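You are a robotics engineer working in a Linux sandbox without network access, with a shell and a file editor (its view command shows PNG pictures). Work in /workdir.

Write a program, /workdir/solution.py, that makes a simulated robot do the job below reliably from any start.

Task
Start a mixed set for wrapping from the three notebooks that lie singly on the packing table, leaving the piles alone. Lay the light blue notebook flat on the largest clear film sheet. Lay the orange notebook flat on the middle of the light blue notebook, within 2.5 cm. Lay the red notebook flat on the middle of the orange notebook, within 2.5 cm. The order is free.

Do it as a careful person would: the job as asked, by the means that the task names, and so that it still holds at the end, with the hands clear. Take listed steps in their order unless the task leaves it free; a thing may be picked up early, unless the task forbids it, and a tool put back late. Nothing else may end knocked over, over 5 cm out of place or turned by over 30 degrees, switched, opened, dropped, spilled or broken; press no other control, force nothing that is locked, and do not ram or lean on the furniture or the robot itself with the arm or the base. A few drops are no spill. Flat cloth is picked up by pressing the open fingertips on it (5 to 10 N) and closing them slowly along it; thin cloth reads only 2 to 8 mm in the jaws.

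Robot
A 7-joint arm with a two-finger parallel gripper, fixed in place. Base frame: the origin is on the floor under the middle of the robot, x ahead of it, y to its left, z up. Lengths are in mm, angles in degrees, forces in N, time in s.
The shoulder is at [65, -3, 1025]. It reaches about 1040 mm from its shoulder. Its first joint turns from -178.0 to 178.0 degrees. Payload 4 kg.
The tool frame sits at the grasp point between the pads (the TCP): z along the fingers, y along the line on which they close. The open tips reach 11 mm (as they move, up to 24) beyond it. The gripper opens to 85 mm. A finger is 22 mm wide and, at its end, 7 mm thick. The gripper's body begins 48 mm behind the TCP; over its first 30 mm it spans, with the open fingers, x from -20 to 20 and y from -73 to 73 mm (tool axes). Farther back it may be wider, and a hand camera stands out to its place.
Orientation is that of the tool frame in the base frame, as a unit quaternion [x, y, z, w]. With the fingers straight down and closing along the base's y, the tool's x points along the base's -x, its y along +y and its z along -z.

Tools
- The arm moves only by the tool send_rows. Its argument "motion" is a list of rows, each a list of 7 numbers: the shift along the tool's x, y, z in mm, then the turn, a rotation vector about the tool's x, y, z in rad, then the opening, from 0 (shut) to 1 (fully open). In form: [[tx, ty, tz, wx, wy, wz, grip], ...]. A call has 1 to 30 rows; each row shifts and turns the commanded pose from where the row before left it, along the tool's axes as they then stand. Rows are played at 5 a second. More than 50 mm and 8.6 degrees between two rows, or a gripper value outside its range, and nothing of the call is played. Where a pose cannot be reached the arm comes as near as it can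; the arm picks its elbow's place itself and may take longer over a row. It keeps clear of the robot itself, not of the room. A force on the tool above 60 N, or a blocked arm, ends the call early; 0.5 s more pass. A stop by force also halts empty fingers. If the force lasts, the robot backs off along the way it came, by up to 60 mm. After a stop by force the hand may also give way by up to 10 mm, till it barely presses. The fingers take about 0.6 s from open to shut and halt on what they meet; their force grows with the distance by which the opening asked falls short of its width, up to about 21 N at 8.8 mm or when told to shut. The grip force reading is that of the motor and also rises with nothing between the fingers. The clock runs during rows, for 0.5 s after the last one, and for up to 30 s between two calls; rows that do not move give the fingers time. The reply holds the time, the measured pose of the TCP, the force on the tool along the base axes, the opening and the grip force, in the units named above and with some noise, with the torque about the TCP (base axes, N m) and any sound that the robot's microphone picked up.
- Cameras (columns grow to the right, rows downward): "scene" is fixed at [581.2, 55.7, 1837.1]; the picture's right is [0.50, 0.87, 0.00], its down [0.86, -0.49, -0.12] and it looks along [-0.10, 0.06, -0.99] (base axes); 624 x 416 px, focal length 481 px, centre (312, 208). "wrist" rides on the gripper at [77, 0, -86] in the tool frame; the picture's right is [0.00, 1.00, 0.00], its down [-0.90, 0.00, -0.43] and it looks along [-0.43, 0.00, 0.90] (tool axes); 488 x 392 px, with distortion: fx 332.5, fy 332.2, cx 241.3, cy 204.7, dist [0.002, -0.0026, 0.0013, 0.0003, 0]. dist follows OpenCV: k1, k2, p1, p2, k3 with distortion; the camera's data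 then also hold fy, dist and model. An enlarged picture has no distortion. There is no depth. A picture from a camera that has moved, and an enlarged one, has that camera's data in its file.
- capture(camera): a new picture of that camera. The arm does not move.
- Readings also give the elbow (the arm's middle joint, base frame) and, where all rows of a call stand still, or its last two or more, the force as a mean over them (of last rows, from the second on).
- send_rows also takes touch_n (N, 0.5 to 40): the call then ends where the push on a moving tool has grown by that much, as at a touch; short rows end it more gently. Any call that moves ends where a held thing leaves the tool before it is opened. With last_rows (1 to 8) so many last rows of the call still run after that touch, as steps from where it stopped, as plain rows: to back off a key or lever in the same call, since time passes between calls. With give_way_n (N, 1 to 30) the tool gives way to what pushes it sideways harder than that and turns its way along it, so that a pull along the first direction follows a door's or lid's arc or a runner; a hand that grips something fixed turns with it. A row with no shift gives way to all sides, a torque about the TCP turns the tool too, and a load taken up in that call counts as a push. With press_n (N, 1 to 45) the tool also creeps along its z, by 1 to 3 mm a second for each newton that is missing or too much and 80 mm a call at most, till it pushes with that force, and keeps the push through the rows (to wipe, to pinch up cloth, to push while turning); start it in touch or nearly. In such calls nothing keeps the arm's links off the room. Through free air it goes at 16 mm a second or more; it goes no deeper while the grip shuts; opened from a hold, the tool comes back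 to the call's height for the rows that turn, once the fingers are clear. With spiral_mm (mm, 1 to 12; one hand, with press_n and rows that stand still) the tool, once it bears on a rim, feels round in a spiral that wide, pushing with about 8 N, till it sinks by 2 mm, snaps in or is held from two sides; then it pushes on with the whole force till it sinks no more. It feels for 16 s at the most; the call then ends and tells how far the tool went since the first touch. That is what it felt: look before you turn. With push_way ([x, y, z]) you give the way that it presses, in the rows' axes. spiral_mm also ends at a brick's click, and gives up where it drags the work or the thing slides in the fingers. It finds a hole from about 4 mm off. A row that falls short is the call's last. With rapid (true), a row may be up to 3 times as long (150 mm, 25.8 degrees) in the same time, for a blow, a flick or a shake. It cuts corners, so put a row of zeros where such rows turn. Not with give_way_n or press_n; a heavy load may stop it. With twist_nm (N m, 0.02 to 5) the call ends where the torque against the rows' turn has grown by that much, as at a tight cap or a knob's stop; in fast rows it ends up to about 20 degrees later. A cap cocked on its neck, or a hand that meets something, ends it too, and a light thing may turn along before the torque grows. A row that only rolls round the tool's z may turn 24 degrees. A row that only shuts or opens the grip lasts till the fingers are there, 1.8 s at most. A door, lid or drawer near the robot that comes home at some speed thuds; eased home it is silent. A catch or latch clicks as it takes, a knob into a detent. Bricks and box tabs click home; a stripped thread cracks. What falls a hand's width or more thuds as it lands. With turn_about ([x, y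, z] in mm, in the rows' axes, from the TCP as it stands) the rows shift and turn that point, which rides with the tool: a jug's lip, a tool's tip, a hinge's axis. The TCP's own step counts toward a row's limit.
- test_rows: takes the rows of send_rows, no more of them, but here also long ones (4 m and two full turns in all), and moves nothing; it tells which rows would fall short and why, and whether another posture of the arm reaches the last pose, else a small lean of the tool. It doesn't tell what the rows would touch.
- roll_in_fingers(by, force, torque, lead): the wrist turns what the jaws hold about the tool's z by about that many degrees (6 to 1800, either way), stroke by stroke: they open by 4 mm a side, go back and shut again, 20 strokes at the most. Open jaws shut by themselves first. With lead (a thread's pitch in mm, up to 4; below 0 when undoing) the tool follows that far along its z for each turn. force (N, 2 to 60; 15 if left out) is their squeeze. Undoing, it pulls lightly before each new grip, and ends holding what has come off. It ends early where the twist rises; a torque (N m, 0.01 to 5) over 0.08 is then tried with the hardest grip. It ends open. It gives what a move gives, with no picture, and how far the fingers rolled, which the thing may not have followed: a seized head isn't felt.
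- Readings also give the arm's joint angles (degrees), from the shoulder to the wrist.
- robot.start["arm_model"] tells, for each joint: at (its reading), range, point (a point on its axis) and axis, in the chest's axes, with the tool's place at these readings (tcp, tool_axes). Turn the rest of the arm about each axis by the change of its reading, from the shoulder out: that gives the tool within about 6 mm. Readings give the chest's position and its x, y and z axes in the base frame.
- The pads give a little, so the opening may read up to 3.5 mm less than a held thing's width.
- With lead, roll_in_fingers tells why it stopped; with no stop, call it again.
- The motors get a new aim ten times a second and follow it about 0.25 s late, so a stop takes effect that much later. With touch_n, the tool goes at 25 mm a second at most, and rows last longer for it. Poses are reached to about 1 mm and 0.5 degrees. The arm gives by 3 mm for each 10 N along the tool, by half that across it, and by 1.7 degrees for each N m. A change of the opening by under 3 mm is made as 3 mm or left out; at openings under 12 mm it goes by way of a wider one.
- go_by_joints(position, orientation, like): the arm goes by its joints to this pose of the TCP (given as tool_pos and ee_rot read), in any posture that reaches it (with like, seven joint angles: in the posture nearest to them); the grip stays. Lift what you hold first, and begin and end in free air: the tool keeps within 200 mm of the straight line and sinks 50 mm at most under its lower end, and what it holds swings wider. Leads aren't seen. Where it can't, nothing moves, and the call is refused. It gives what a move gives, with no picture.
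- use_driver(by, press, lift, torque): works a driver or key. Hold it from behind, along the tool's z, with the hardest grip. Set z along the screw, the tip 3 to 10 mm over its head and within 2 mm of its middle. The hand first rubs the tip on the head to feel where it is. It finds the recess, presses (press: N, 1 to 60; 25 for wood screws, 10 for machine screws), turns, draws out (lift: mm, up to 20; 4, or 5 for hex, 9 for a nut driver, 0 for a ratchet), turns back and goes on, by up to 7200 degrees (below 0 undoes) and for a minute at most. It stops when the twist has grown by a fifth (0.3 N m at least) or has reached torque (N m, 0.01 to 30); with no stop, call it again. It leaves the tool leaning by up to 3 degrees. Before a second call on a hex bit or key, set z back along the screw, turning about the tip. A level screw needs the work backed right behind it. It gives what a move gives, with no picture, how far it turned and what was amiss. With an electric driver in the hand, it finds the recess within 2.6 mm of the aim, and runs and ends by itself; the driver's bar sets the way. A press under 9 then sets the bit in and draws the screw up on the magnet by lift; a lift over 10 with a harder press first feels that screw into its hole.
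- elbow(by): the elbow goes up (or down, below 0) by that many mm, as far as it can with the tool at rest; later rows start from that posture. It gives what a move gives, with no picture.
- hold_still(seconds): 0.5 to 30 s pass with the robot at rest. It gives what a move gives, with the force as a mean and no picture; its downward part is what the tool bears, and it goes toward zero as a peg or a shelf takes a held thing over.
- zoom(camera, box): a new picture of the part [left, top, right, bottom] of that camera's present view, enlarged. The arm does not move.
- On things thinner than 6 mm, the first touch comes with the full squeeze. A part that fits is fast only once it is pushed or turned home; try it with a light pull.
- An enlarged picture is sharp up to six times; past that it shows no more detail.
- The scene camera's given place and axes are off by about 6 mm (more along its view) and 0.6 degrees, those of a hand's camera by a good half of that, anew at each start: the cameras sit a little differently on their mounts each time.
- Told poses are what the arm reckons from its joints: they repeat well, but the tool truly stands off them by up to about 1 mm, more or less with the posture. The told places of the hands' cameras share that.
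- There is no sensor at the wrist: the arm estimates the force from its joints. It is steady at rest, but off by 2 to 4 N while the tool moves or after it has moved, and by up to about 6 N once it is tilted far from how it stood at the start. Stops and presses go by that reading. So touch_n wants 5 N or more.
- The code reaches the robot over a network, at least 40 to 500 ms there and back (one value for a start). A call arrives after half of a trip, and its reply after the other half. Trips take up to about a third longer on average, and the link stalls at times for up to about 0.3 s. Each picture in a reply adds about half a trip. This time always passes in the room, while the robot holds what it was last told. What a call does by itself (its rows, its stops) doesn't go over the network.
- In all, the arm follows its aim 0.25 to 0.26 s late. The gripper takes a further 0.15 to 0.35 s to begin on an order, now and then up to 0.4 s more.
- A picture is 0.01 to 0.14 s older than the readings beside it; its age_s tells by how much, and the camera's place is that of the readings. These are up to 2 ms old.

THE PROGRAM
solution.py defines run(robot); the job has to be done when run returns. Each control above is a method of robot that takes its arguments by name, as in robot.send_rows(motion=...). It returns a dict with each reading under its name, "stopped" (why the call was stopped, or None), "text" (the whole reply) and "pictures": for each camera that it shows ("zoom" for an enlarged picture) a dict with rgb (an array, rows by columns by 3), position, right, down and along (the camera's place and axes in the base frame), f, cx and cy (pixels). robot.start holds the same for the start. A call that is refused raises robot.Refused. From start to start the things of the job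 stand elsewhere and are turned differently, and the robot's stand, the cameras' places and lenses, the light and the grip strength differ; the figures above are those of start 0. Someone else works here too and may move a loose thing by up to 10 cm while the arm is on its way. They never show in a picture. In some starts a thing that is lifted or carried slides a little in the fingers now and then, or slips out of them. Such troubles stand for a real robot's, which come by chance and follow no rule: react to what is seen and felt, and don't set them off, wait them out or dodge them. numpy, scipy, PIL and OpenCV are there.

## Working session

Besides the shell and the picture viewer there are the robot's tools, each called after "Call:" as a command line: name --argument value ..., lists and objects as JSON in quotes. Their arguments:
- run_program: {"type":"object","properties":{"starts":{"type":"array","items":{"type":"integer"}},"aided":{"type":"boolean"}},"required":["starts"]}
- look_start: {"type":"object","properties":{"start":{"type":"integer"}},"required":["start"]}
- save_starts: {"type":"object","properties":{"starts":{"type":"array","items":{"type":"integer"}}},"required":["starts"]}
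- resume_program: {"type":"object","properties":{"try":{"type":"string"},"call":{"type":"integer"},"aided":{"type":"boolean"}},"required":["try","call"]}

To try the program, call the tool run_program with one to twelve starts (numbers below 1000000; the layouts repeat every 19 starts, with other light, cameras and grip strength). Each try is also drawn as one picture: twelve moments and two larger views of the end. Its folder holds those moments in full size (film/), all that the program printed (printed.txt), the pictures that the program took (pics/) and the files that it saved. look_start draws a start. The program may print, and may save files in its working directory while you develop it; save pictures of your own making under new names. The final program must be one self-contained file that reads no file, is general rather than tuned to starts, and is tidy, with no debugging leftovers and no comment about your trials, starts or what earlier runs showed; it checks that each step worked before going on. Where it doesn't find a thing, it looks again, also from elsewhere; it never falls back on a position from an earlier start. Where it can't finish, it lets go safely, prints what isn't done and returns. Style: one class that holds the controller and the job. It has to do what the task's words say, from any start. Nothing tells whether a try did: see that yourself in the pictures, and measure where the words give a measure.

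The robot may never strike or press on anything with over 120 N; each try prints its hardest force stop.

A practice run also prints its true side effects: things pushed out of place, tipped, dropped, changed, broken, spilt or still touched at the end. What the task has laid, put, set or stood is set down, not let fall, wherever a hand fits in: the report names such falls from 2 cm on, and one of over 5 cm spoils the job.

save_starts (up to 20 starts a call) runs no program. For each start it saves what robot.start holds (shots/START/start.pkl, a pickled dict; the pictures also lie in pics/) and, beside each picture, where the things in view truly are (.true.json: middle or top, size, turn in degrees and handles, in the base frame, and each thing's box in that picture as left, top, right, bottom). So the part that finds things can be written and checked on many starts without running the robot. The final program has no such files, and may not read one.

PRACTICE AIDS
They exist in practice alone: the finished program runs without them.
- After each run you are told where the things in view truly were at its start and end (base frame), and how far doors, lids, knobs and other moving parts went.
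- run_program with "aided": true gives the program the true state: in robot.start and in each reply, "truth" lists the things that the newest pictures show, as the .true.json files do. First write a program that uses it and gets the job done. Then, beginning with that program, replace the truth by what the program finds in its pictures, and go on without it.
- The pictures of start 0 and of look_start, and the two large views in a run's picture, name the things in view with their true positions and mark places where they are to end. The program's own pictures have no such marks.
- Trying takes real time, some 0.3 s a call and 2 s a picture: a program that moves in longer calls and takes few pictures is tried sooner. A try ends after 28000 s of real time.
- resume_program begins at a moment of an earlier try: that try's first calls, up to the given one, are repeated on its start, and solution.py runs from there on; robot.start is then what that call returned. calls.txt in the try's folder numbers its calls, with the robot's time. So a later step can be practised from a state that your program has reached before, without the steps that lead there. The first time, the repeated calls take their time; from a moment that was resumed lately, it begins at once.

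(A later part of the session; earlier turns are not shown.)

Call:
run_program --starts '[1024,1025,1026,1027,1028,1029,1030,1031,1032,1033,1034,1035]'

```text
start 1024: the program ran to its end; ended at 222 s after 128 calls; force stops 0; side effects: none; picture: runs/047_start1024/film.png
truly, at the start (base frame, mm): light blue notebook middle [647.0, 157.0, 763.0], turned -88.0 degrees; wrapping film middle [675.0, -258.0, 760.0], its own corners [[472.0, -78.0, 760.0], [537.0, -493.0, 760.0], [878.0, -439.0, 760.0], [813.0, -24.0, 760.0]], 100% lying open; orange notebook middle [582.0, 309.0, 764.0], turned -90.0 degrees; red notebook middle [706.0, 430.0, 764.0], turned -90.0 degrees; cover of the light blue notebook middle [647.0, 153.0, 767.0], turned to -0.0 degrees (shut 0.0, open 170.0)
truly, at the end (base frame, mm): light blue notebook middle [675.0, -259.0, 764.0], turned -171.0 degrees; wrapping film middle [675.0, -258.0, 760.0], its own corners [[472.0, -78.0, 760.0], [537.0, -492.0, 760.0], [878.0, -439.0, 760.0], [813.0, -24.0, 760.0]], 100% lying open; orange notebook middle [669.0, -255.0, 771.0], turned -171.0 degrees; red notebook middle [669.0, -251.0, 778.0], turned -171.0 degrees
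truly, parts that move: cover of the light blue notebook turns from 0 (shut) to 170 (open) degrees: -0 at the start, -0 to -0 on the way, -0 at the end
setback: the light blue notebook was no longer under the fingers
The notebooks are stacked on the film.

start 1025: the program ran to its end; ended at 211 s after 102 calls; force stops 0; side effects: none; picture: runs/047_start1025/film.png
truly, at the start (base frame, mm): light blue notebook middle [774.0, 147.0, 763.0], turned -29.0 degrees; wrapping film middle [675.0, -208.0, 760.0], its own corners [[472.0, -28.0, 760.0], [537.0, -443.0, 760.0], [878.0, -389.0, 760.0], [813.0, 26.0, 760.0]], 100% lying open; orange notebook middle [521.0, 328.0, 764.0], turned -90.0 degrees; red notebook middle [550.0, 616.0, 764.0], turned -90.0 degrees; cover of the light blue notebook middle [777.0, 145.0, 767.0], turned to -0.0 degrees (shut 0.0, open 170.0)
truly, at the end (base frame, mm): light blue notebook middle [684.0, -211.0, 764.0], turned -170.0 degrees; wrapping film middle [675.0, -209.0, 760.0], its own corners [[472.0, -28.0, 760.0], [537.0, -443.0, 760.0], [878.0, -389.0, 760.0], [813.0, 26.0, 760.0]], 100% lying open; orange notebook middle [678.0, -204.0, 771.0], turned -171.0 degrees; red notebook middle [676.0, -200.0, 778.0], turned -171.0 degrees
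truly, parts that move: cover of the light blue notebook turns from 0 (shut) to 170 (open) degrees: -0 at the start, -0 to -0 on the way, -0 at the end; tape roll turns from 0 (shut) to 360 (open) degrees: -0 at the start, -0 to -0 on the way, -0 at the end
The notebooks are stacked on the film.

start 1026: the program ran to its end; ended at 287 s after 159 calls; force stops 0; side effects: none; picture: runs/047_start1026/film.png
truly, at the start (base frame, mm): light blue notebook middle [562.0, 105.0, 763.0], turned 170.0 degrees; wrapping film middle [625.0, -208.0, 760.0], its own corners [[422.0, -28.0, 760.0], [487.0, -442.0, 760.0], [828.0, -389.0, 760.0], [763.0, 26.0, 760.0]], 100% lying open; orange notebook middle [662.0, 342.0, 764.0], turned -90.0 degrees; red notebook middle [645.0, 590.0, 764.0], turned -90.0 degrees; cover of the light blue notebook middle [558.0, 106.0, 767.0], turned to -0.0 degrees (shut 0.0, open 170.0)
truly, at the end (base frame, mm): light blue notebook middle [622.0, -209.0, 764.0], turned 9.0 degrees; wrapping film middle [625.0, -208.0, 760.0], its own corners [[421.0, -28.0, 760.0], [488.0, -443.0, 760.0], [828.0, -388.0, 760.0], [762.0, 27.0, 760.0]], 100% lying open; orange notebook middle [627.0, -214.0, 771.0], turned -172.0 degrees; red notebook middle [626.0, -211.0, 778.0], turned -171.0 degrees
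truly, parts that move: cover of the light blue notebook turns from 0 (shut) to 170 (open) degrees: -0 at the start, -0 to -0 on the way, -0 at the end; tape roll turns from 0 (shut) to 360 (open) degrees: -0 at the start, -0 to -0 on the way, -0 at the end
setback: the notebook left the fingers
The notebooks are stacked on the film.

start 1027: the program ran to its end; ended at 272 s after 128 calls; force stops 0; side effects: none; picture: runs/047_start1027/film.png
truly, at the start (base frame, mm): light blue notebook middle [478.0, 137.0, 763.0], turned 69.0 degrees; wrapping film middle [575.0, -208.0, 760.0], its own corners [[372.0, -28.0, 760.0], [437.0, -442.0, 760.0], [778.0, -389.0, 760.0], [713.0, 26.0, 760.0]], 100% lying open; orange notebook middle [399.0, 315.0, 764.0], turned -90.0 degrees; red notebook middle [686.0, 404.0, 764.0], turned -90.0 degrees; cover of the light blue notebook middle [479.0, 141.0, 767.0], turned to -0.0 degrees (shut 0.0, open 170.0); coil offcut middle [838.0, 122.0, 761.0], turned -90.0 degrees
truly, at the end (base frame, mm): light blue notebook middle [571.0, -209.0, 764.0], turned 9.0 degrees; wrapping film middle [575.0, -209.0, 760.0], its own corners [[371.0, -29.0, 760.0], [438.0, -444.0, 760.0], [779.0, -389.0, 760.0], [712.0, 26.0, 760.0]], 100% lying open; orange notebook middle [578.0, -204.0, 771.0], turned -170.0 degrees; red notebook middle [579.0, -202.0, 778.0], turned -169.0 degrees
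truly, parts that move: cover of the light blue notebook turns from 0 (shut) to 170 (open) degrees: -0 at the start, -0 to -0 on the way, -0 at the end; tape roll turns from 0 (shut) to 360 (open) degrees: -0 at the start, -0 to -0 on the way, -0 at the end
The notebooks are stacked on the film.

start 1028: the program ran to its end; ended at 248 s after 154 calls; force stops 0; side effects: none; picture: runs/047_start1028/film.png
truly, at the start (base frame, mm): light blue notebook middle [677.0, 90.0, 763.0], turned -142.0 degrees; wrapping film middle [675.0, -158.0, 760.0], its own corners [[472.0, 22.0, 760.0], [537.0, -392.0, 760.0], [878.0, -338.0, 760.0], [813.0, 76.0, 760.0]], 100% lying open; orange notebook middle [625.0, 308.0, 764.0], turned -90.0 degrees; red notebook middle [522.0, 559.0, 764.0], turned -90.0 degrees; cover of the light blue notebook middle [674.0, 87.0, 767.0], turned to -0.0 degrees (shut 0.0, open 170.0)
truly, at the end (base frame, mm): light blue notebook middle [682.0, -169.0, 764.0], turned -170.0 degrees; wrapping film middle [677.0, -158.0, 760.0], its own corners [[473.0, 22.0, 760.0], [539.0, -393.0, 760.0], [880.0, -338.0, 760.0], [814.0, 76.0, 760.0]], 100% lying open; orange notebook middle [677.0, -163.0, 771.0], turned -171.0 degrees; red notebook middle [677.0, -163.0, 778.0], turned -171.0 degrees
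truly, parts that move: cover of the light blue notebook turns from 0 (shut) to 170 (open) degrees: -0 at the start, -0 to -0 on the way, -0 at the end; tape roll turns from 0 (shut) to 360 (open) degrees: -0 at the start, -0 to -0 on the way, -0 at the end
The notebooks are stacked on the film.

start 1029: the program ran to its end; ended at 290 s after 174 calls; force stops 0; side effects: none; picture: runs/047_start1029/film.png
truly, at the start (base frame, mm): light blue notebook middle [514.0, 39.0, 763.0], turned 14.0 degrees; wrapping film middle [675.0, -208.0, 760.0], its own corners [[472.0, -28.0, 760.0], [537.0, -443.0, 760.0], [878.0, -389.0, 760.0], [813.0, 26.0, 760.0]], 100% lying open; orange notebook middle [765.0, 175.0, 764.0], turned -90.0 degrees; red notebook middle [625.0, 602.0, 764.0], turned -90.0 degrees; cover of the light blue notebook middle [518.0, 40.0, 767.0], turned to -0.0 degrees (shut 0.0, open 170.0)
truly, at the end (base frame, mm): light blue notebook middle [675.0, -217.0, 764.0], turned 9.0 degrees; wrapping film middle [674.0, -213.0, 760.0], its own corners [[468.0, -36.0, 760.0], [539.0, -450.0, 760.0], [879.0, -391.0, 760.0], [808.0, 23.0, 760.0]], 100% lying open; orange notebook middle [681.0, -210.0, 771.0], turned -171.0 degrees; red notebook middle [681.0, -213.0, 778.0], turned -171.0 degrees
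truly, parts that move: cover of the light blue notebook turns from 0 (shut) to 170 (open) degrees: -0 at the start, -0 to -0 on the way, -0 at the end
setback: the notebook left the fingers
setback: the notebook left the fingers
The notebooks are stacked on the film.

start 1030: the program ran to its end; ended at 330 s after 205 calls; force stops 0; side effects: none; picture: runs/047_start1030/film.png
truly, at the start (base frame, mm): light blue notebook middle [731.0, 275.0, 763.0], turned -80.0 degrees; wrapping film middle [675.0, -208.0, 760.0], its own corners [[472.0, -28.0, 760.0], [537.0, -443.0, 760.0], [878.0, -389.0, 760.0], [813.0, 26.0, 760.0]], 100% lying open; orange notebook middle [595.0, 125.0, 764.0], turned -90.0 degrees; red notebook middle [516.0, 392.0, 764.0], turned -90.0 degrees; cover of the light blue notebook middle [732.0, 271.0, 767.0], turned to -0.0 degrees (shut 0.0, open 170.0)
truly, at the end (base frame, mm): light blue notebook middle [674.0, -209.0, 764.0], turned -171.0 degrees; wrapping film middle [675.0, -208.0, 760.0], its own corners [[473.0, -27.0, 760.0], [537.0, -442.0, 760.0], [878.0, -389.0, 760.0], [814.0, 26.0, 760.0]], 100% lying open; orange notebook middle [672.0, -202.0, 771.0], turned -172.0 degrees; red notebook middle [672.0, -200.0, 778.0], turned -174.0 degrees
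truly, parts that move: cover of the light blue notebook turns from 0 (shut) to 170 (open) degrees: -0 at the start, -0 to -0 on the way, -0 at the end
setback: stopped in row 1: the held thing left the tool; the commanded pose is now the measured one
setback: stopped in row 1: the held thing left the tool; the commanded pose is now the measured one
setback: stopped in row 1: the held thing left the tool; the commanded pose is now the measured one
setback: the notebook left the fingers
The notebooks are stacked on the film.

start 1031: the program ran to its end; ended at 226 s after 125 calls; force stops 0; side effects: none; picture: runs/047_start1031/film.png
truly, at the start (base frame, mm): light blue notebook middle [492.0, 127.0, 763.0], turned 99.0 degrees; wrapping film middle [625.0, -258.0, 760.0], its own corners [[422.0, -78.0, 760.0], [487.0, -492.0, 760.0], [828.0, -439.0, 760.0], [763.0, -24.0, 760.0]], 100% lying open; orange notebook middle [672.0, 239.0, 764.0], turned -90.0 degrees; red notebook middle [687.0, 404.0, 764.0], turned -90.0 degrees; cover of the light blue notebook middle [491.0, 131.0, 767.0], turned to -0.0 degrees (shut 0.0, open 170.0)
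truly, at the end (base frame, mm): light blue notebook middle [622.0, -261.0, 764.0], turned 8.0 degrees; wrapping film middle [625.0, -258.0, 760.0], its own corners [[421.0, -78.0, 760.0], [488.0, -493.0, 760.0], [828.0, -438.0, 760.0], [762.0, -23.0, 760.0]], 100% lying open; orange notebook middle [630.0, -254.0, 771.0], turned -172.0 degrees; red notebook middle [628.0, -254.0, 778.0], turned -174.0 degrees
truly, parts that move: cover of the light blue notebook turns from 0 (shut) to 170 (open) degrees: -0 at the start, -0 to -0 on the way, -0 at the end; tape roll turns from 0 (shut) to 360 (open) degrees: -0 at the start, -0 to -0 on the way, -0 at the end
The notebooks are stacked on the film.

start 1032: the program ran to its end; ended at 210 s after 112 calls; force stops 0; side effects: none; picture: runs/047_start1032/film.png
truly, at the start (base frame, mm): light blue notebook middle [461.0, 360.0, 763.0], turned 20.0 degrees; wrapping film middle [625.0, -158.0, 760.0], its own corners [[422.0, 22.0, 760.0], [487.0, -392.0, 760.0], [828.0, -339.0, 760.0], [763.0, 76.0, 760.0]], 100% lying open; orange notebook middle [685.0, 273.0, 764.0], turned -90.0 degrees; red notebook middle [655.0, 607.0, 764.0], turned -90.0 degrees; cover of the light blue notebook middle [465.0, 361.0, 767.0], turned to -0.0 degrees (shut 0.0, open 170.0)
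truly, at the end (base frame, mm): light blue notebook middle [629.0, -168.0, 764.0], turned 11.0 degrees; wrapping film middle [625.0, -158.0, 760.0], its own corners [[422.0, 22.0, 760.0], [487.0, -393.0, 760.0], [828.0, -339.0, 760.0], [762.0, 76.0, 760.0]], 100% lying open; orange notebook middle [636.0, -165.0, 771.0], turned -171.0 degrees; red notebook middle [635.0, -162.0, 778.0], turned -171.0 degrees
truly, parts that move: cover of the light blue notebook turns from 0 (shut) to 170 (open) degrees: -0 at the start, -0 to -0 on the way, -0 at the end
The notebooks are stacked on the film.

start 1033: the program ran to its end; ended at 228 s after 130 calls; force stops 0; side effects: none; picture: runs/047_start1033/film.png
truly, at the start (base frame, mm): light blue notebook middle [631.0, 142.0, 763.0], turned -172.0 degrees; wrapping film middle [625.0, -208.0, 760.0], its own corners [[422.0, -28.0, 760.0], [487.0, -442.0, 760.0], [828.0, -389.0, 760.0], [763.0, 26.0, 760.0]], 100% lying open; orange notebook middle [454.0, 306.0, 764.0], turned -90.0 degrees; red notebook middle [637.0, 405.0, 764.0], turned -90.0 degrees; cover of the light blue notebook middle [627.0, 141.0, 767.0], turned to -0.0 degrees (shut 0.0, open 170.0)
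truly, at the end (base frame, mm): light blue notebook middle [627.0, -214.0, 764.0], turned -171.0 degrees; wrapping film middle [625.0, -209.0, 760.0], its own corners [[422.0, -28.0, 760.0], [488.0, -443.0, 760.0], [828.0, -389.0, 760.0], [763.0, 26.0, 760.0]], 100% lying open; orange notebook middle [622.0, -209.0, 771.0], turned -172.0 degrees; red notebook middle [623.0, -210.0, 778.0], turned -171.0 degrees
truly, parts that move: cover of the light blue notebook turns from 0 (shut) to 170 (open) degrees: -0 at the start, -0 to -0 on the way, -0 at the end; tape roll turns from 0 (shut) to 360 (open) degrees: -0 at the start, -0 to -0 on the way, -0 at the end
The notebooks are stacked on the film.

start 1034: the program ran to its end; ended at 220 s after 115 calls; force stops 0; side effects: none; picture: runs/047_start1034/film.png
truly, at the start (base frame, mm): light blue notebook middle [578.0, 197.0, 763.0], turned -113.0 degrees; wrapping film middle [675.0, -158.0, 760.0], its own corners [[472.0, 22.0, 760.0], [537.0, -393.0, 760.0], [878.0, -339.0, 760.0], [813.0, 76.0, 760.0]], 100% lying open; orange notebook middle [690.0, 349.0, 764.0], turned -90.0 degrees; red notebook middle [740.0, 470.0, 764.0], turned -90.0 degrees; cover of the light blue notebook middle [577.0, 194.0, 767.0], turned to -0.0 degrees (shut 0.0, open 170.0)
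truly, at the end (base frame, mm): wrapping film middle [675.0, -158.0, 760.0], its own corners [[472.0, 23.0, 760.0], [537.0, -392.0, 760.0], [878.0, -338.0, 760.0], [813.0, 76.0, 760.0]], 100% lying open; orange notebook middle [676.0, -149.0, 771.0], turned -171.0 degrees; red notebook middle [676.0, -144.0, 778.0], turned -172.0 degrees
truly, parts that move: cover of the light blue notebook turns from 0 (shut) to 170 (open) degrees: -0 at the start, -0 to -0 on the way, -0 at the end
The notebooks are stacked on the film.

start 1035: the program ran to its end; ended at 209 s after 115 calls; force stops 0; side effects: none; picture: runs/047_start1035/film.png
truly, at the start (base frame, mm): light blue notebook middle [665.0, 62.0, 763.0], turned -113.0 degrees; wrapping film middle [725.0, -258.0, 760.0], its own corners [[522.0, -78.0, 760.0], [587.0, -493.0, 760.0], [928.0, -439.0, 760.0], [863.0, -24.0, 760.0]], 100% lying open; orange notebook middle [726.0, 214.0, 764.0], turned -90.0 degrees; red notebook middle [842.0, 328.0, 764.0], turned -90.0 degrees; cover of the light blue notebook middle [664.0, 59.0, 767.0], turned to -0.0 degrees (shut 0.0, open 170.0)
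truly, at the end (base frame, mm): light blue notebook middle [725.0, -252.0, 764.0], turned -171.0 degrees; wrapping film middle [725.0, -260.0, 760.0], its own corners [[522.0, -79.0, 760.0], [587.0, -494.0, 760.0], [928.0, -440.0, 760.0], [863.0, -25.0, 760.0]], 100% lying open; orange notebook middle [722.0, -245.0, 771.0], turned -172.0 degrees; red notebook middle [721.0, -243.0, 778.0], turned -172.0 degrees
truly, parts that move: cover of the light blue notebook turns from 0 (shut) to 170 (open) degrees: -0 at the start, -0 to -0 on the way, -0 at the end
The notebooks are stacked on the film.
```

View /workdir/runs/047_start1030/film.png

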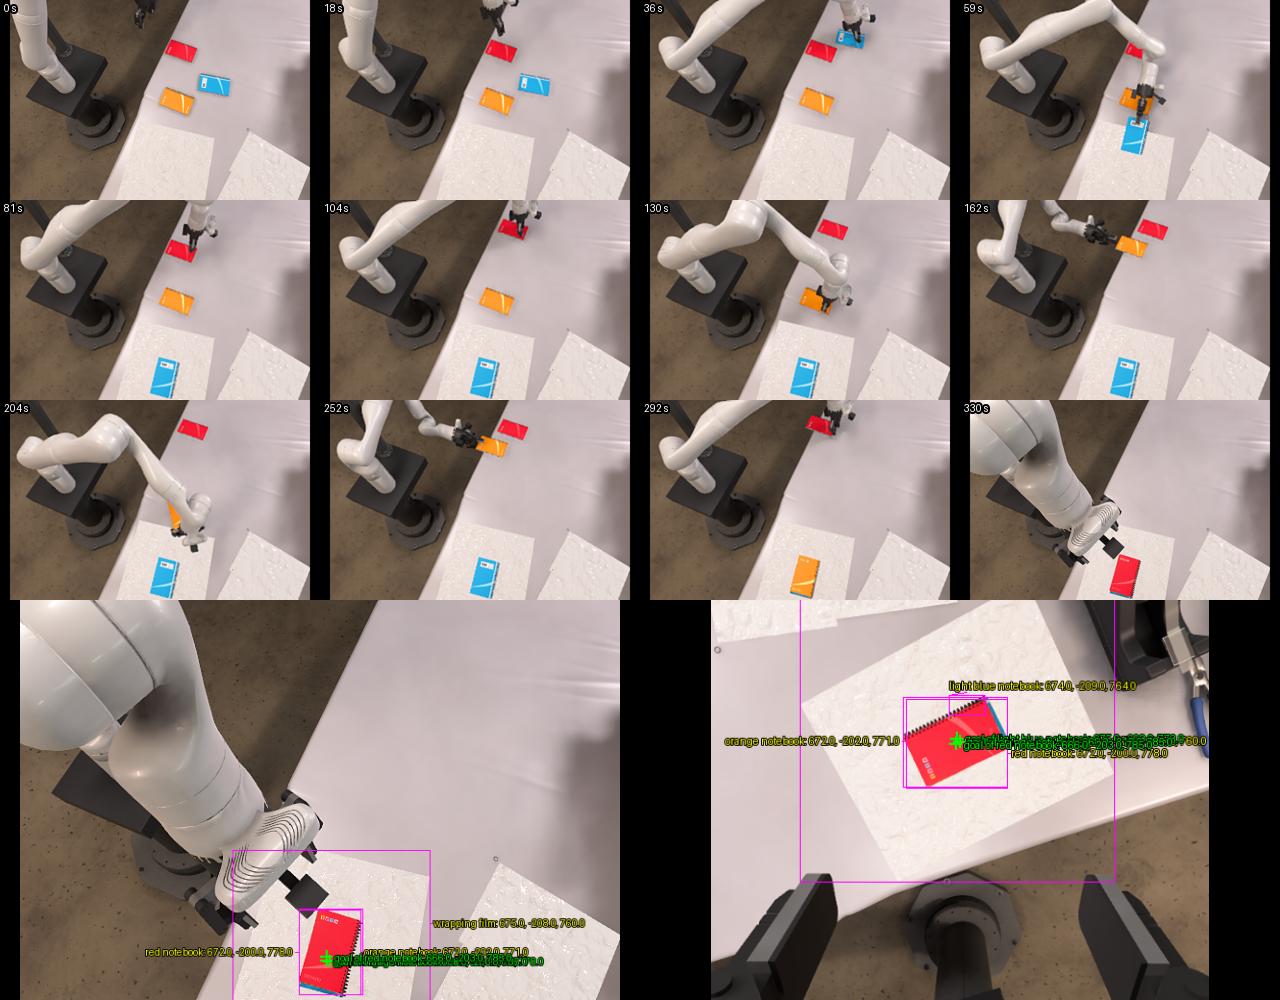

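View /workdir/runs/047_start1034/film.png

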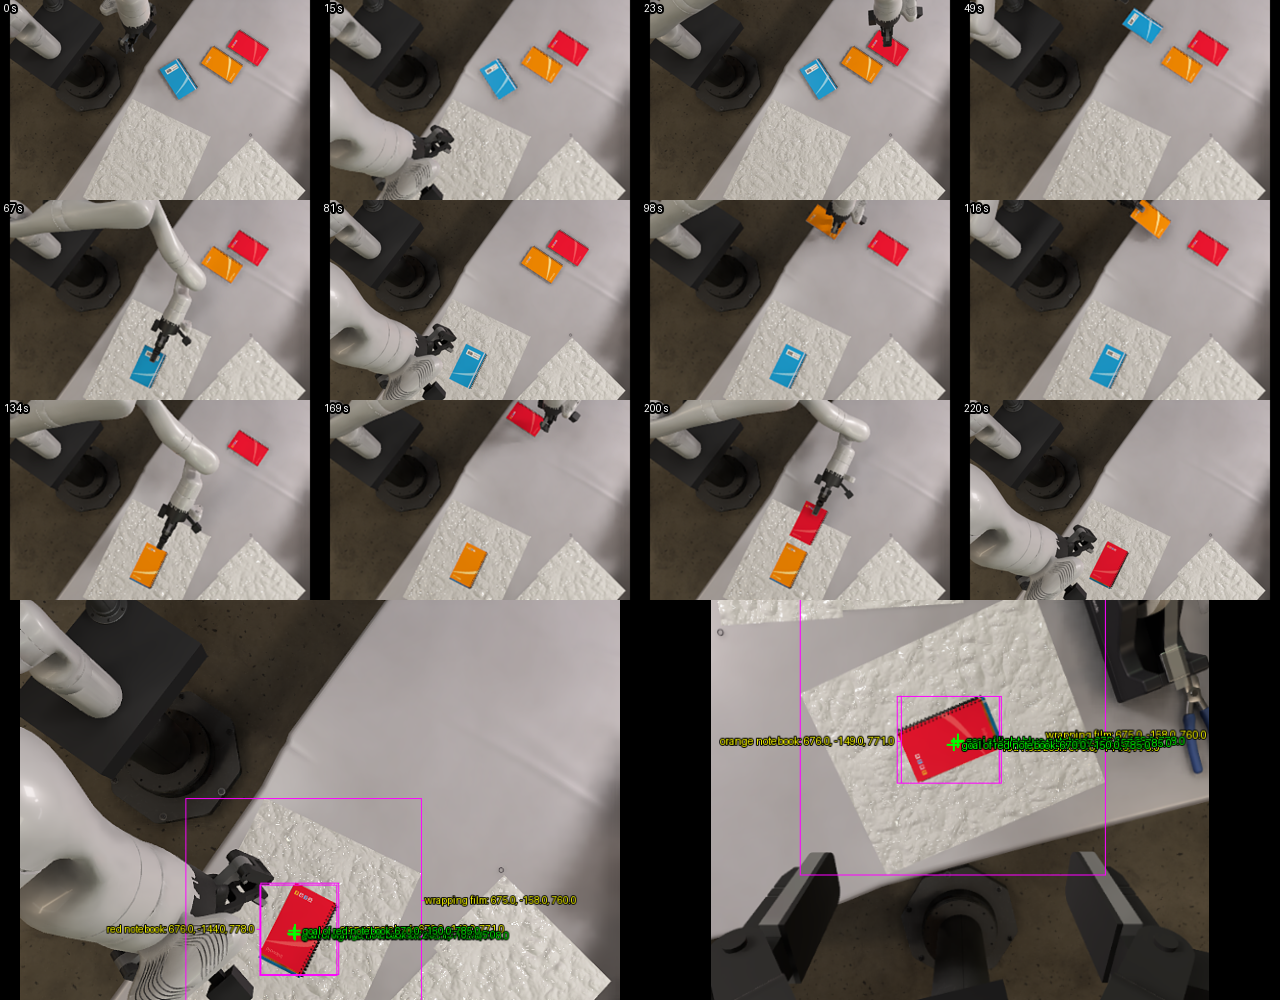

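```bash
cd /workdir; awk '{printf "%s:%s%s ", $1,$2,($4=="capture"?"c":"")}' runs/047_start1030/calls.txt; grep -h "STOP" runs/0[34]*/log.txt | grep -c "row 1:"; grep  "STOP" runs/02[3-9]*/log.txt runs/0[34]*/log.txt | grep "row 1:" | cut -c1-220
```

```text
1:6.8 2:7.5 3:7.6c 4:7.8c 5:11.8 6:11.9c 7:12.2c 8:15.2 9:15.3c 10:18.2 11:18.3c 12:18.6c 13:20.8 14:20.9c 15:24.8 16:26.0 17:28.6 18:28.6c 19:30.0 20:33.2 21:35.6 22:38.0 23:39.2 24:40.2 25:41.9 26:42.0c 27:46.3 28:47.7 29:50.1 30:51.7 31:53.3 32:58.9 33:61.3 34:63.1 35:64.6 36:66.4 37:69.2 38:70.5 39:72.9 40:73.0c 41:75.2 42:75.3c 43:75.5c 44:78.5 45:78.6c 46:81.2 47:82.4 48:84.4 49:84.5c 50:86.5 51:87.3 52:89.2 53:89.3c 54:92.5 55:92.6c 56:95.9 57:97.1 58:99.1 59:99.2c 60:100.6 61:103.7 62:105.6 63:106.6 64:108.4 65:108.5c 66:108.8c 67:112.3 68:112.4c 69:114.8 70:116.0 71:118.0 72:118.1c 73:120.1 74:120.9 75:122.8 76:122.9c 77:124.7 78:124.8c 79:126.4 80:127.6 81:129.6 82:129.7c 83:131.2 84:134.3 85:135.0 86:136.2 87:136.3c 88:138.0 89:138.1c 90:139.7 91:139.8c 92:142.2 93:143.4 94:145.4 95:145.5c 96:147.7 97:150.8 98:152.0 99:153.8 100:155.7 101:155.8c 102:159.7 103:161.9 104:164.5 105:166.1 106:167.5 107:171.6 108:173.4 109:176.2 110:176.2c 111:179.4 112:179.5c 113:182.6 114:182.7c 115:185.3 116:186.7 117:188.8 118:190.4 119:191.2 120:192.6 121:193.4 122:194.6 123:197.2 124:197.3c 125:199.9 126:200.0c 127:202.4 128:203.6 129:205.9 130:206.8 131:207.6 132:209.2 133:210.0 134:211.2 135:211.2c 136:214.0 137:214.1c 138:217.0 139:218.2 140:220.2 141:220.3c 142:221.7 143:225.5 144:228.7 145:229.9 146:230.9 147:232.7 148:232.8c 149:234.9 150:236.1 151:238.1 152:238.2c 153:239.5 154:240.5 155:241.8 156:242.8 157:244.7 158:244.8c 159:248.2 160:249.6 161:252.2 162:253.8 163:255.2 164:260.1 165:260.2c 166:262.9 167:264.7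 168:266.3 169:268.1 170:270.5 171:271.6 172:274.0 173:274.1c 174:276.5 175:276.6c 176:276.9c 177:281.1 178:281.2c 179:284.1 180:286.1 181:288.3 182:289.1 183:290.1 184:292.1 185:293.0 186:294.3 187:296.3 188:296.4c 189:299.6 190:301.0 191:303.6 192:305.2 193:306.9 194:312.7 195:312.8c 196:315.5 197:317.5 198:318.9 199:320.7 200:323.3 201:324.2 202:326.6 203:326.7c 204:329.3 205:329.4c 3
runs/032_start129/log.txt:[78]   STOP send_rows stopped in row 1: the held thing left the tool; the commanded pose is now the measured one [456.8, 403.2, 789.8] 39.2 [-0.2, 0.3, -1.0]
runs/036_start140/log.txt:[105]   STOP send_rows stopped in row 1: the held thing left the tool; the commanded pose is now the measured one [464.0, 399.9, 794.0] 42.4 [0.0, -0.1, 2.6]
runs/037_start140/log.txt:[629]   STOP send_rows stopped in row 1: the held thing left the tool; the commanded pose is now the measured one [608.7, -7.7, 833.3] 0.0 [-2.6, 0.7, -3.4]
```

Call:
run_program --starts '[1036,1037,1038,1039,1040,1041,1042,1043]'

```text
start 1036: the program ran to its end; ended at 316 s after 160 calls; force stops 0; side effects: none; picture: runs/048_start1036/film.png
truly, at the start (base frame, mm): light blue notebook middle [704.0, 119.0, 763.0], turned -147.0 degrees; wrapping film middle [675.0, -208.0, 760.0], its own corners [[472.0, -28.0, 760.0], [537.0, -443.0, 760.0], [878.0, -389.0, 760.0], [813.0, 26.0, 760.0]], 100% lying open; orange notebook middle [556.0, 411.0, 764.0], turned -90.0 degrees; red notebook middle [500.0, 586.0, 764.0], turned -90.0 degrees; cover of the light blue notebook middle [701.0, 117.0, 767.0], turned to -0.0 degrees (shut 0.0, open 170.0)
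truly, at the end (base frame, mm): light blue notebook middle [677.0, -210.0, 764.0], turned -171.0 degrees; wrapping film middle [675.0, -208.0, 760.0], its own corners [[472.0, -28.0, 760.0], [537.0, -442.0, 760.0], [878.0, -389.0, 760.0], [813.0, 26.0, 760.0]], 100% lying open; orange notebook middle [676.0, -204.0, 771.0], turned -171.0 degrees; red notebook middle [676.0, -202.0, 778.0], turned -171.0 degrees
truly, parts that move: cover of the light blue notebook turns from 0 (shut) to 170 (open) degrees: -0 at the start, -0 to -0 on the way, -0 at the end; tape roll turns from 0 (shut) to 360 (open) degrees: -0 at the start, -0 to -0 on the way, -0 at the end
setback: the orange notebook was no longer under the fingers
setback: the notebook left the fingers
The notebooks are stacked on the film.

start 1037: the program ran to its end; ended at 203 s after 112 calls; force stops 0; side effects: none; picture: runs/048_start1037/film.png
truly, at the start (base frame, mm): light blue notebook middle [485.0, 42.0, 763.0], turned 146.0 degrees; wrapping film middle [625.0, -258.0, 760.0], its own corners [[422.0, -78.0, 760.0], [487.0, -492.0, 760.0], [828.0, -439.0, 760.0], [763.0, -24.0, 760.0]], 100% lying open; orange notebook middle [641.0, 416.0, 764.0], turned -90.0 degrees; red notebook middle [604.0, 526.0, 764.0], turned -90.0 degrees; cover of the light blue notebook middle [482.0, 44.0, 767.0], turned to -0.0 degrees (shut 0.0, open 170.0); strip of tape middle [637.0, -583.0, 854.0], turned -82.0 degrees
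truly, at the end (base frame, mm): light blue notebook middle [622.0, -256.0, 764.0], turned 9.0 degrees; wrapping film middle [625.0, -258.0, 760.0], its own corners [[422.0, -78.0, 760.0], [487.0, -492.0, 760.0], [828.0, -439.0, 760.0], [762.0, -24.0, 760.0]], 100% lying open; orange notebook middle [634.0, -251.0, 771.0], turned -172.0 degrees; red notebook middle [633.0, -245.0, 778.0], turned -172.0 degrees
truly, parts that move: cover of the light blue notebook turns from 0 (shut) to 170 (open) degrees: -0 at the start, -0 to -0 on the way, -0 at the end; tape roll turns from 0 (shut) to 360 (open) degrees: -0 at the start, -0 to -0 on the way, -0 at the end
The notebooks are stacked on the film.

start 1038: the program ran to its end; ended at 361 s after 213 calls; force stops 0; side effects: none; picture: runs/048_start1038/film.png
truly, at the start (base frame, mm): light blue notebook middle [661.0, 229.0, 763.0], turned 149.0 degrees; wrapping film middle [625.0, -208.0, 760.0], its own corners [[422.0, -28.0, 760.0], [487.0, -442.0, 760.0], [828.0, -389.0, 760.0], [763.0, 26.0, 760.0]], 100% lying open; orange notebook middle [472.0, 500.0, 764.0], turned -90.0 degrees; red notebook middle [568.0, 649.0, 764.0], turned -90.0 degrees; cover of the light blue notebook middle [658.0, 231.0, 767.0], turned to -0.0 degrees (shut 0.0, open 170.0); coil offcut middle [888.0, 122.0, 761.0], turned -90.0 degrees
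truly, at the end (base frame, mm): wrapping film middle [626.0, -215.0, 760.0], its own corners [[420.0, -37.0, 760.0], [493.0, -451.0, 760.0], [832.0, -392.0, 760.0], [760.0, 22.0, 760.0]], 100% lying open; orange notebook middle [633.0, -208.0, 771.0], turned -173.0 degrees; red notebook middle [631.0, -207.0, 778.0], turned -173.0 degrees
truly, parts that move: cover of the light blue notebook turns from 0 (shut) to 170 (open) degrees: -0 at the start, -0 to -0 on the way, -0 at the end; tape roll turns from 0 (shut) to 360 (open) degrees: -0 at the start, -0 to -0 on the way, -0 at the end
setback: the orange notebook was no longer under the fingers
setback: the notebook left the fingers
setback: the notebook left the fingers
setback: the notebook left the fingers
setback: the notebook left the fingers
The notebooks are stacked on the film.

start 1039: the program ran to its end; ended at 273 s after 152 calls; force stops 0; side effects: none; picture: runs/048_start1039/film.png
truly, at the start (base frame, mm): light blue notebook middle [753.0, 124.0, 763.0], turned 35.0 degrees; wrapping film middle [675.0, -208.0, 760.0], its own corners [[472.0, -28.0, 760.0], [537.0, -443.0, 760.0], [878.0, -389.0, 760.0], [813.0, 26.0, 760.0]], 100% lying open; orange notebook middle [537.0, 312.0, 764.0], turned -90.0 degrees; red notebook middle [759.0, 344.0, 764.0], turned -90.0 degrees
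truly, at the end (base frame, mm): light blue notebook middle [670.0, -220.0, 764.0], turned 9.0 degrees; wrapping film middle [675.0, -211.0, 760.0], its own corners [[471.0, -31.0, 760.0], [538.0, -445.0, 760.0], [879.0, -391.0, 760.0], [812.0, 24.0, 760.0]], 100% lying open; orange notebook middle [680.0, -219.0, 771.0], turned -171.0 degrees; red notebook middle [681.0, -222.0, 778.0], turned -171.0 degrees
truly, parts that move: cover of the light blue notebook turns from 0 (shut) to 170 (open) degrees: -0 at the start, -0 to -0 on the way, -0 at the end; tape roll turns from 0 (shut) to 360 (open) degrees: -0 at the start, -0 to -0 on the way, -0 at the end
setback: the orange notebook was no longer under the fingers
The notebooks are stacked on the film.

start 1040: the program ran to its end; ended at 199 s after 114 calls; force stops 0; side effects: none; picture: runs/048_start1040/film.png
truly, at the start (base frame, mm): light blue notebook middle [602.0, 137.0, 763.0], turned -65.0 degrees; wrapping film middle [625.0, -208.0, 760.0], its own corners [[422.0, -28.0, 760.0], [487.0, -442.0, 760.0], [828.0, -389.0, 760.0], [763.0, 26.0, 760.0]], 100% lying open; orange notebook middle [441.0, 285.0, 764.0], turned -90.0 degrees; red notebook middle [512.0, 654.0, 764.0], turned -90.0 degrees; cover of the light blue notebook middle [604.0, 134.0, 767.0], turned to -0.0 degrees (shut 0.0, open 170.0)
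truly, at the end (base frame, mm): light blue notebook middle [622.0, -211.0, 764.0], turned -170.0 degrees; wrapping film middle [625.0, -208.0, 760.0], its own corners [[422.0, -28.0, 760.0], [487.0, -442.0, 760.0], [828.0, -388.0, 760.0], [762.0, 26.0, 760.0]], 100% lying open; orange notebook middle [620.0, -205.0, 771.0], turned -171.0 degrees; red notebook middle [621.0, -202.0, 778.0], turned -170.0 degrees
truly, parts that move: cover of the light blue notebook turns from 0 (shut) to 170 (open) degrees: -0 at the start, -0 to -0 on the way, -0 at the end; tape roll turns from 0 (shut) to 360 (open) degrees: -0 at the start, -0 to -0 on the way, -0 at the end
setback: the light blue notebook was no longer under the fingers
The notebooks are stacked on the film.

start 1041: the program ran to its end; ended at 209 s after 124 calls; force stops 0; side effects: none; picture: runs/048_start1041/film.png
truly, at the start (base frame, mm): light blue notebook middle [730.0, 275.0, 763.0], turned -151.0 degrees; wrapping film middle [625.0, -158.0, 760.0], its own corners [[422.0, 22.0, 760.0], [487.0, -392.0, 760.0], [828.0, -339.0, 760.0], [763.0, 76.0, 760.0]], 100% lying open; orange notebook middle [497.0, 100.0, 764.0], turned -90.0 degrees; red notebook middle [545.0, 666.0, 764.0], turned -90.0 degrees
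truly, at the end (base frame, mm): light blue notebook middle [629.0, -162.0, 764.0], turned -171.0 degrees; wrapping film middle [625.0, -158.0, 760.0], its own corners [[422.0, 23.0, 760.0], [487.0, -392.0, 760.0], [828.0, -338.0, 760.0], [763.0, 76.0, 760.0]], 100% lying open; orange notebook middle [630.0, -158.0, 771.0], turned -171.0 degrees; red notebook middle [630.0, -152.0, 778.0], turned -170.0 degrees
truly, parts that move: cover of the light blue notebook turns from 0 (shut) to 170 (open) degrees: -0 at the start, -0 to -0 on the way, -0 at the end
setback: the light blue notebook was no longer under the fingers
The notebooks are stacked on the film.

start 1042: the program ran to its end; ended at 326 s after 196 calls; force stops 0; side effects: none; picture: runs/048_start1042/film.png
truly, at the start (base frame, mm): light blue notebook middle [723.0, 37.0, 763.0], turned 41.0 degrees; wrapping film middle [725.0, -208.0, 760.0], its own corners [[522.0, -28.0, 760.0], [587.0, -443.0, 760.0], [928.0, -389.0, 760.0], [863.0, 26.0, 760.0]], 100% lying open; orange notebook middle [802.0, 329.0, 764.0], turned -90.0 degrees; red notebook middle [769.0, 497.0, 764.0], turned -90.0 degrees; cover of the light blue notebook middle [726.0, 40.0, 767.0], turned to -0.0 degrees (shut 0.0, open 170.0)
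truly, at the end (base frame, mm): light blue notebook middle [724.0, -209.0, 764.0], turned 8.0 degrees; wrapping film middle [724.0, -212.0, 760.0], its own corners [[518.0, -36.0, 760.0], [592.0, -449.0, 760.0], [931.0, -389.0, 760.0], [857.0, 25.0, 760.0]], 100% lying open; orange notebook middle [730.0, -209.0, 771.0], turned -172.0 degrees; red notebook middle [730.0, -210.0, 778.0], turned -171.0 degrees
truly, parts that move: cover of the light blue notebook turns from 0 (shut) to 170 (open) degrees: -0 at the start, -0 to -0 on the way, -0 at the end
setback: the notebook left the fingers
setback: the notebook left the fingers
The notebooks are stacked on the film.

start 1043: the program ran to its end; ended at 244 s after 128 calls; force stops 0; side effects: none; picture: runs/048_start1043/film.png
truly, at the start (base frame, mm): light blue notebook middle [647.0, 157.0, 763.0], turned -88.0 degrees; wrapping film middle [675.0, -258.0, 760.0], its own corners [[472.0, -78.0, 760.0], [537.0, -493.0, 760.0], [878.0, -439.0, 760.0], [813.0, -24.0, 760.0]], 100% lying open; orange notebook middle [582.0, 309.0, 764.0], turned -90.0 degrees; red notebook middle [706.0, 430.0, 764.0], turned -90.0 degrees
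truly, at the end (base frame, mm): light blue notebook middle [675.0, -261.0, 764.0], turned -170.0 degrees; wrapping film middle [675.0, -258.0, 760.0], its own corners [[472.0, -78.0, 760.0], [537.0, -493.0, 760.0], [878.0, -439.0, 760.0], [813.0, -24.0, 760.0]], 100% lying open; orange notebook middle [672.0, -254.0, 771.0], turned -171.0 degrees; red notebook middle [669.0, -252.0, 778.0], turned -171.0 degrees
truly, parts that move: cover of the light blue notebook turns from 0 (shut) to 170 (open) degrees: -0 at the start, -0 to -0 on the way, -0 at the end
The notebooks are stacked on the film.
```

View /workdir/runs/048_start1038/film.png

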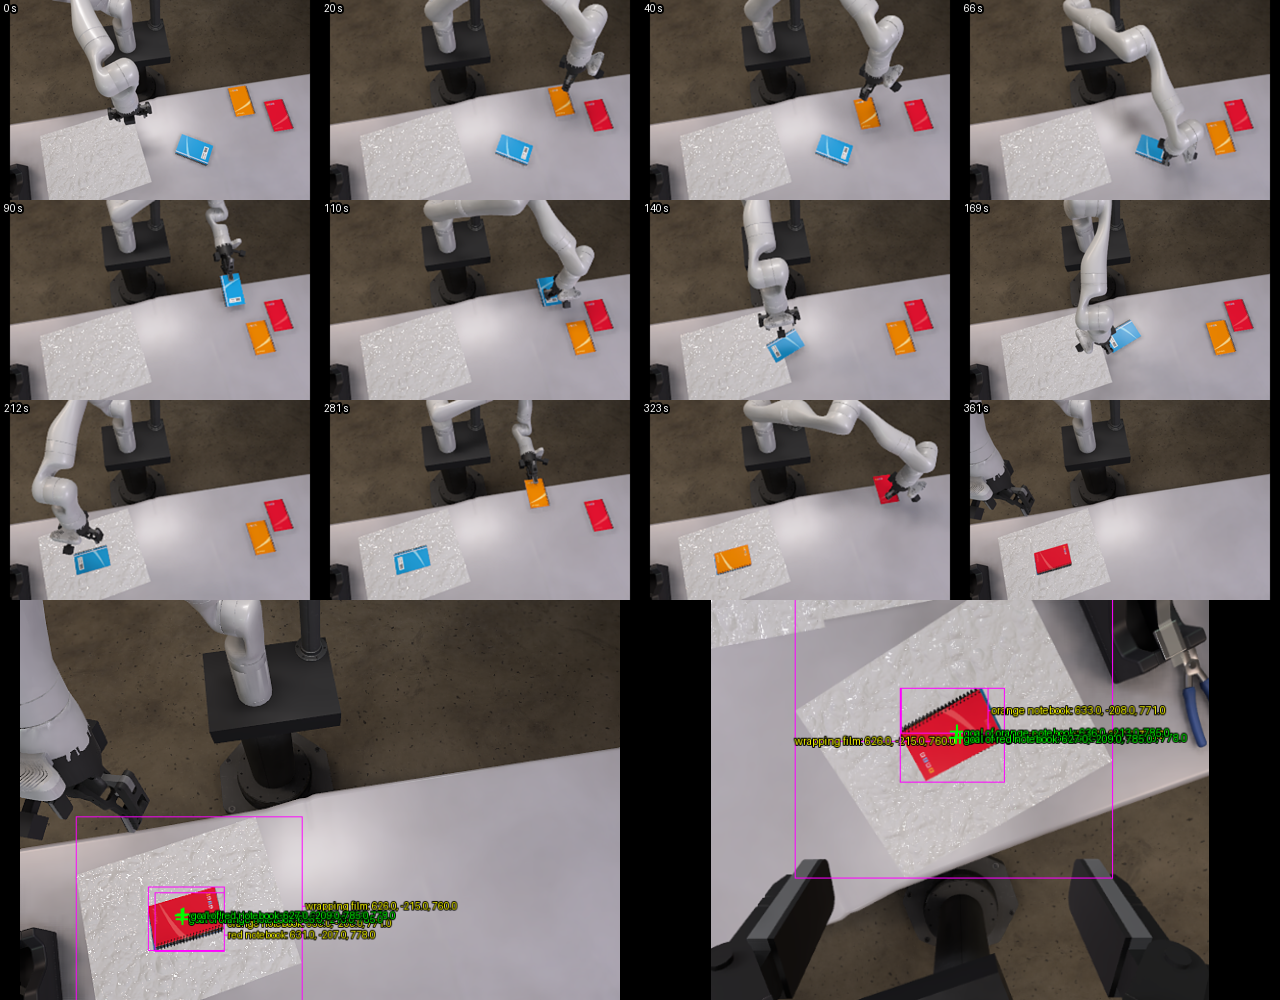

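```bash
cd /workdir; cmp solution.py dev/final_047.py && echo same; grep -nE "open\(|truth|import |print\(|TWEAK|start ?[0-9]" solution.py; grep -c "left the fingers" runs/047_*/printed.txt runs/048_*/printed.txt | grep -v ":0"; grep -l "no longer under\|row 1\|grip missed" runs/047_*/printed.txt runs/048_*/printed.txt | wc -l; wc -l solution.py
```

```text
same
6:from collections import namedtuple
8:import cv2
9:import numpy as np
10:from scipy.spatial.transform import Rotation
1062:                print("setback:", setback)
1065:        print("Not laid in place: " + ", ".join(missing) if missing else "The notebooks are stacked on the film.")
runs/047_start1026/printed.txt:1
runs/047_start1029/printed.txt:2
runs/047_start1030/printed.txt:1
runs/048_start1036/printed.txt:1
runs/048_start1038/printed.txt:4
runs/048_start1042/printed.txt:2
7
1069 solution.py
```

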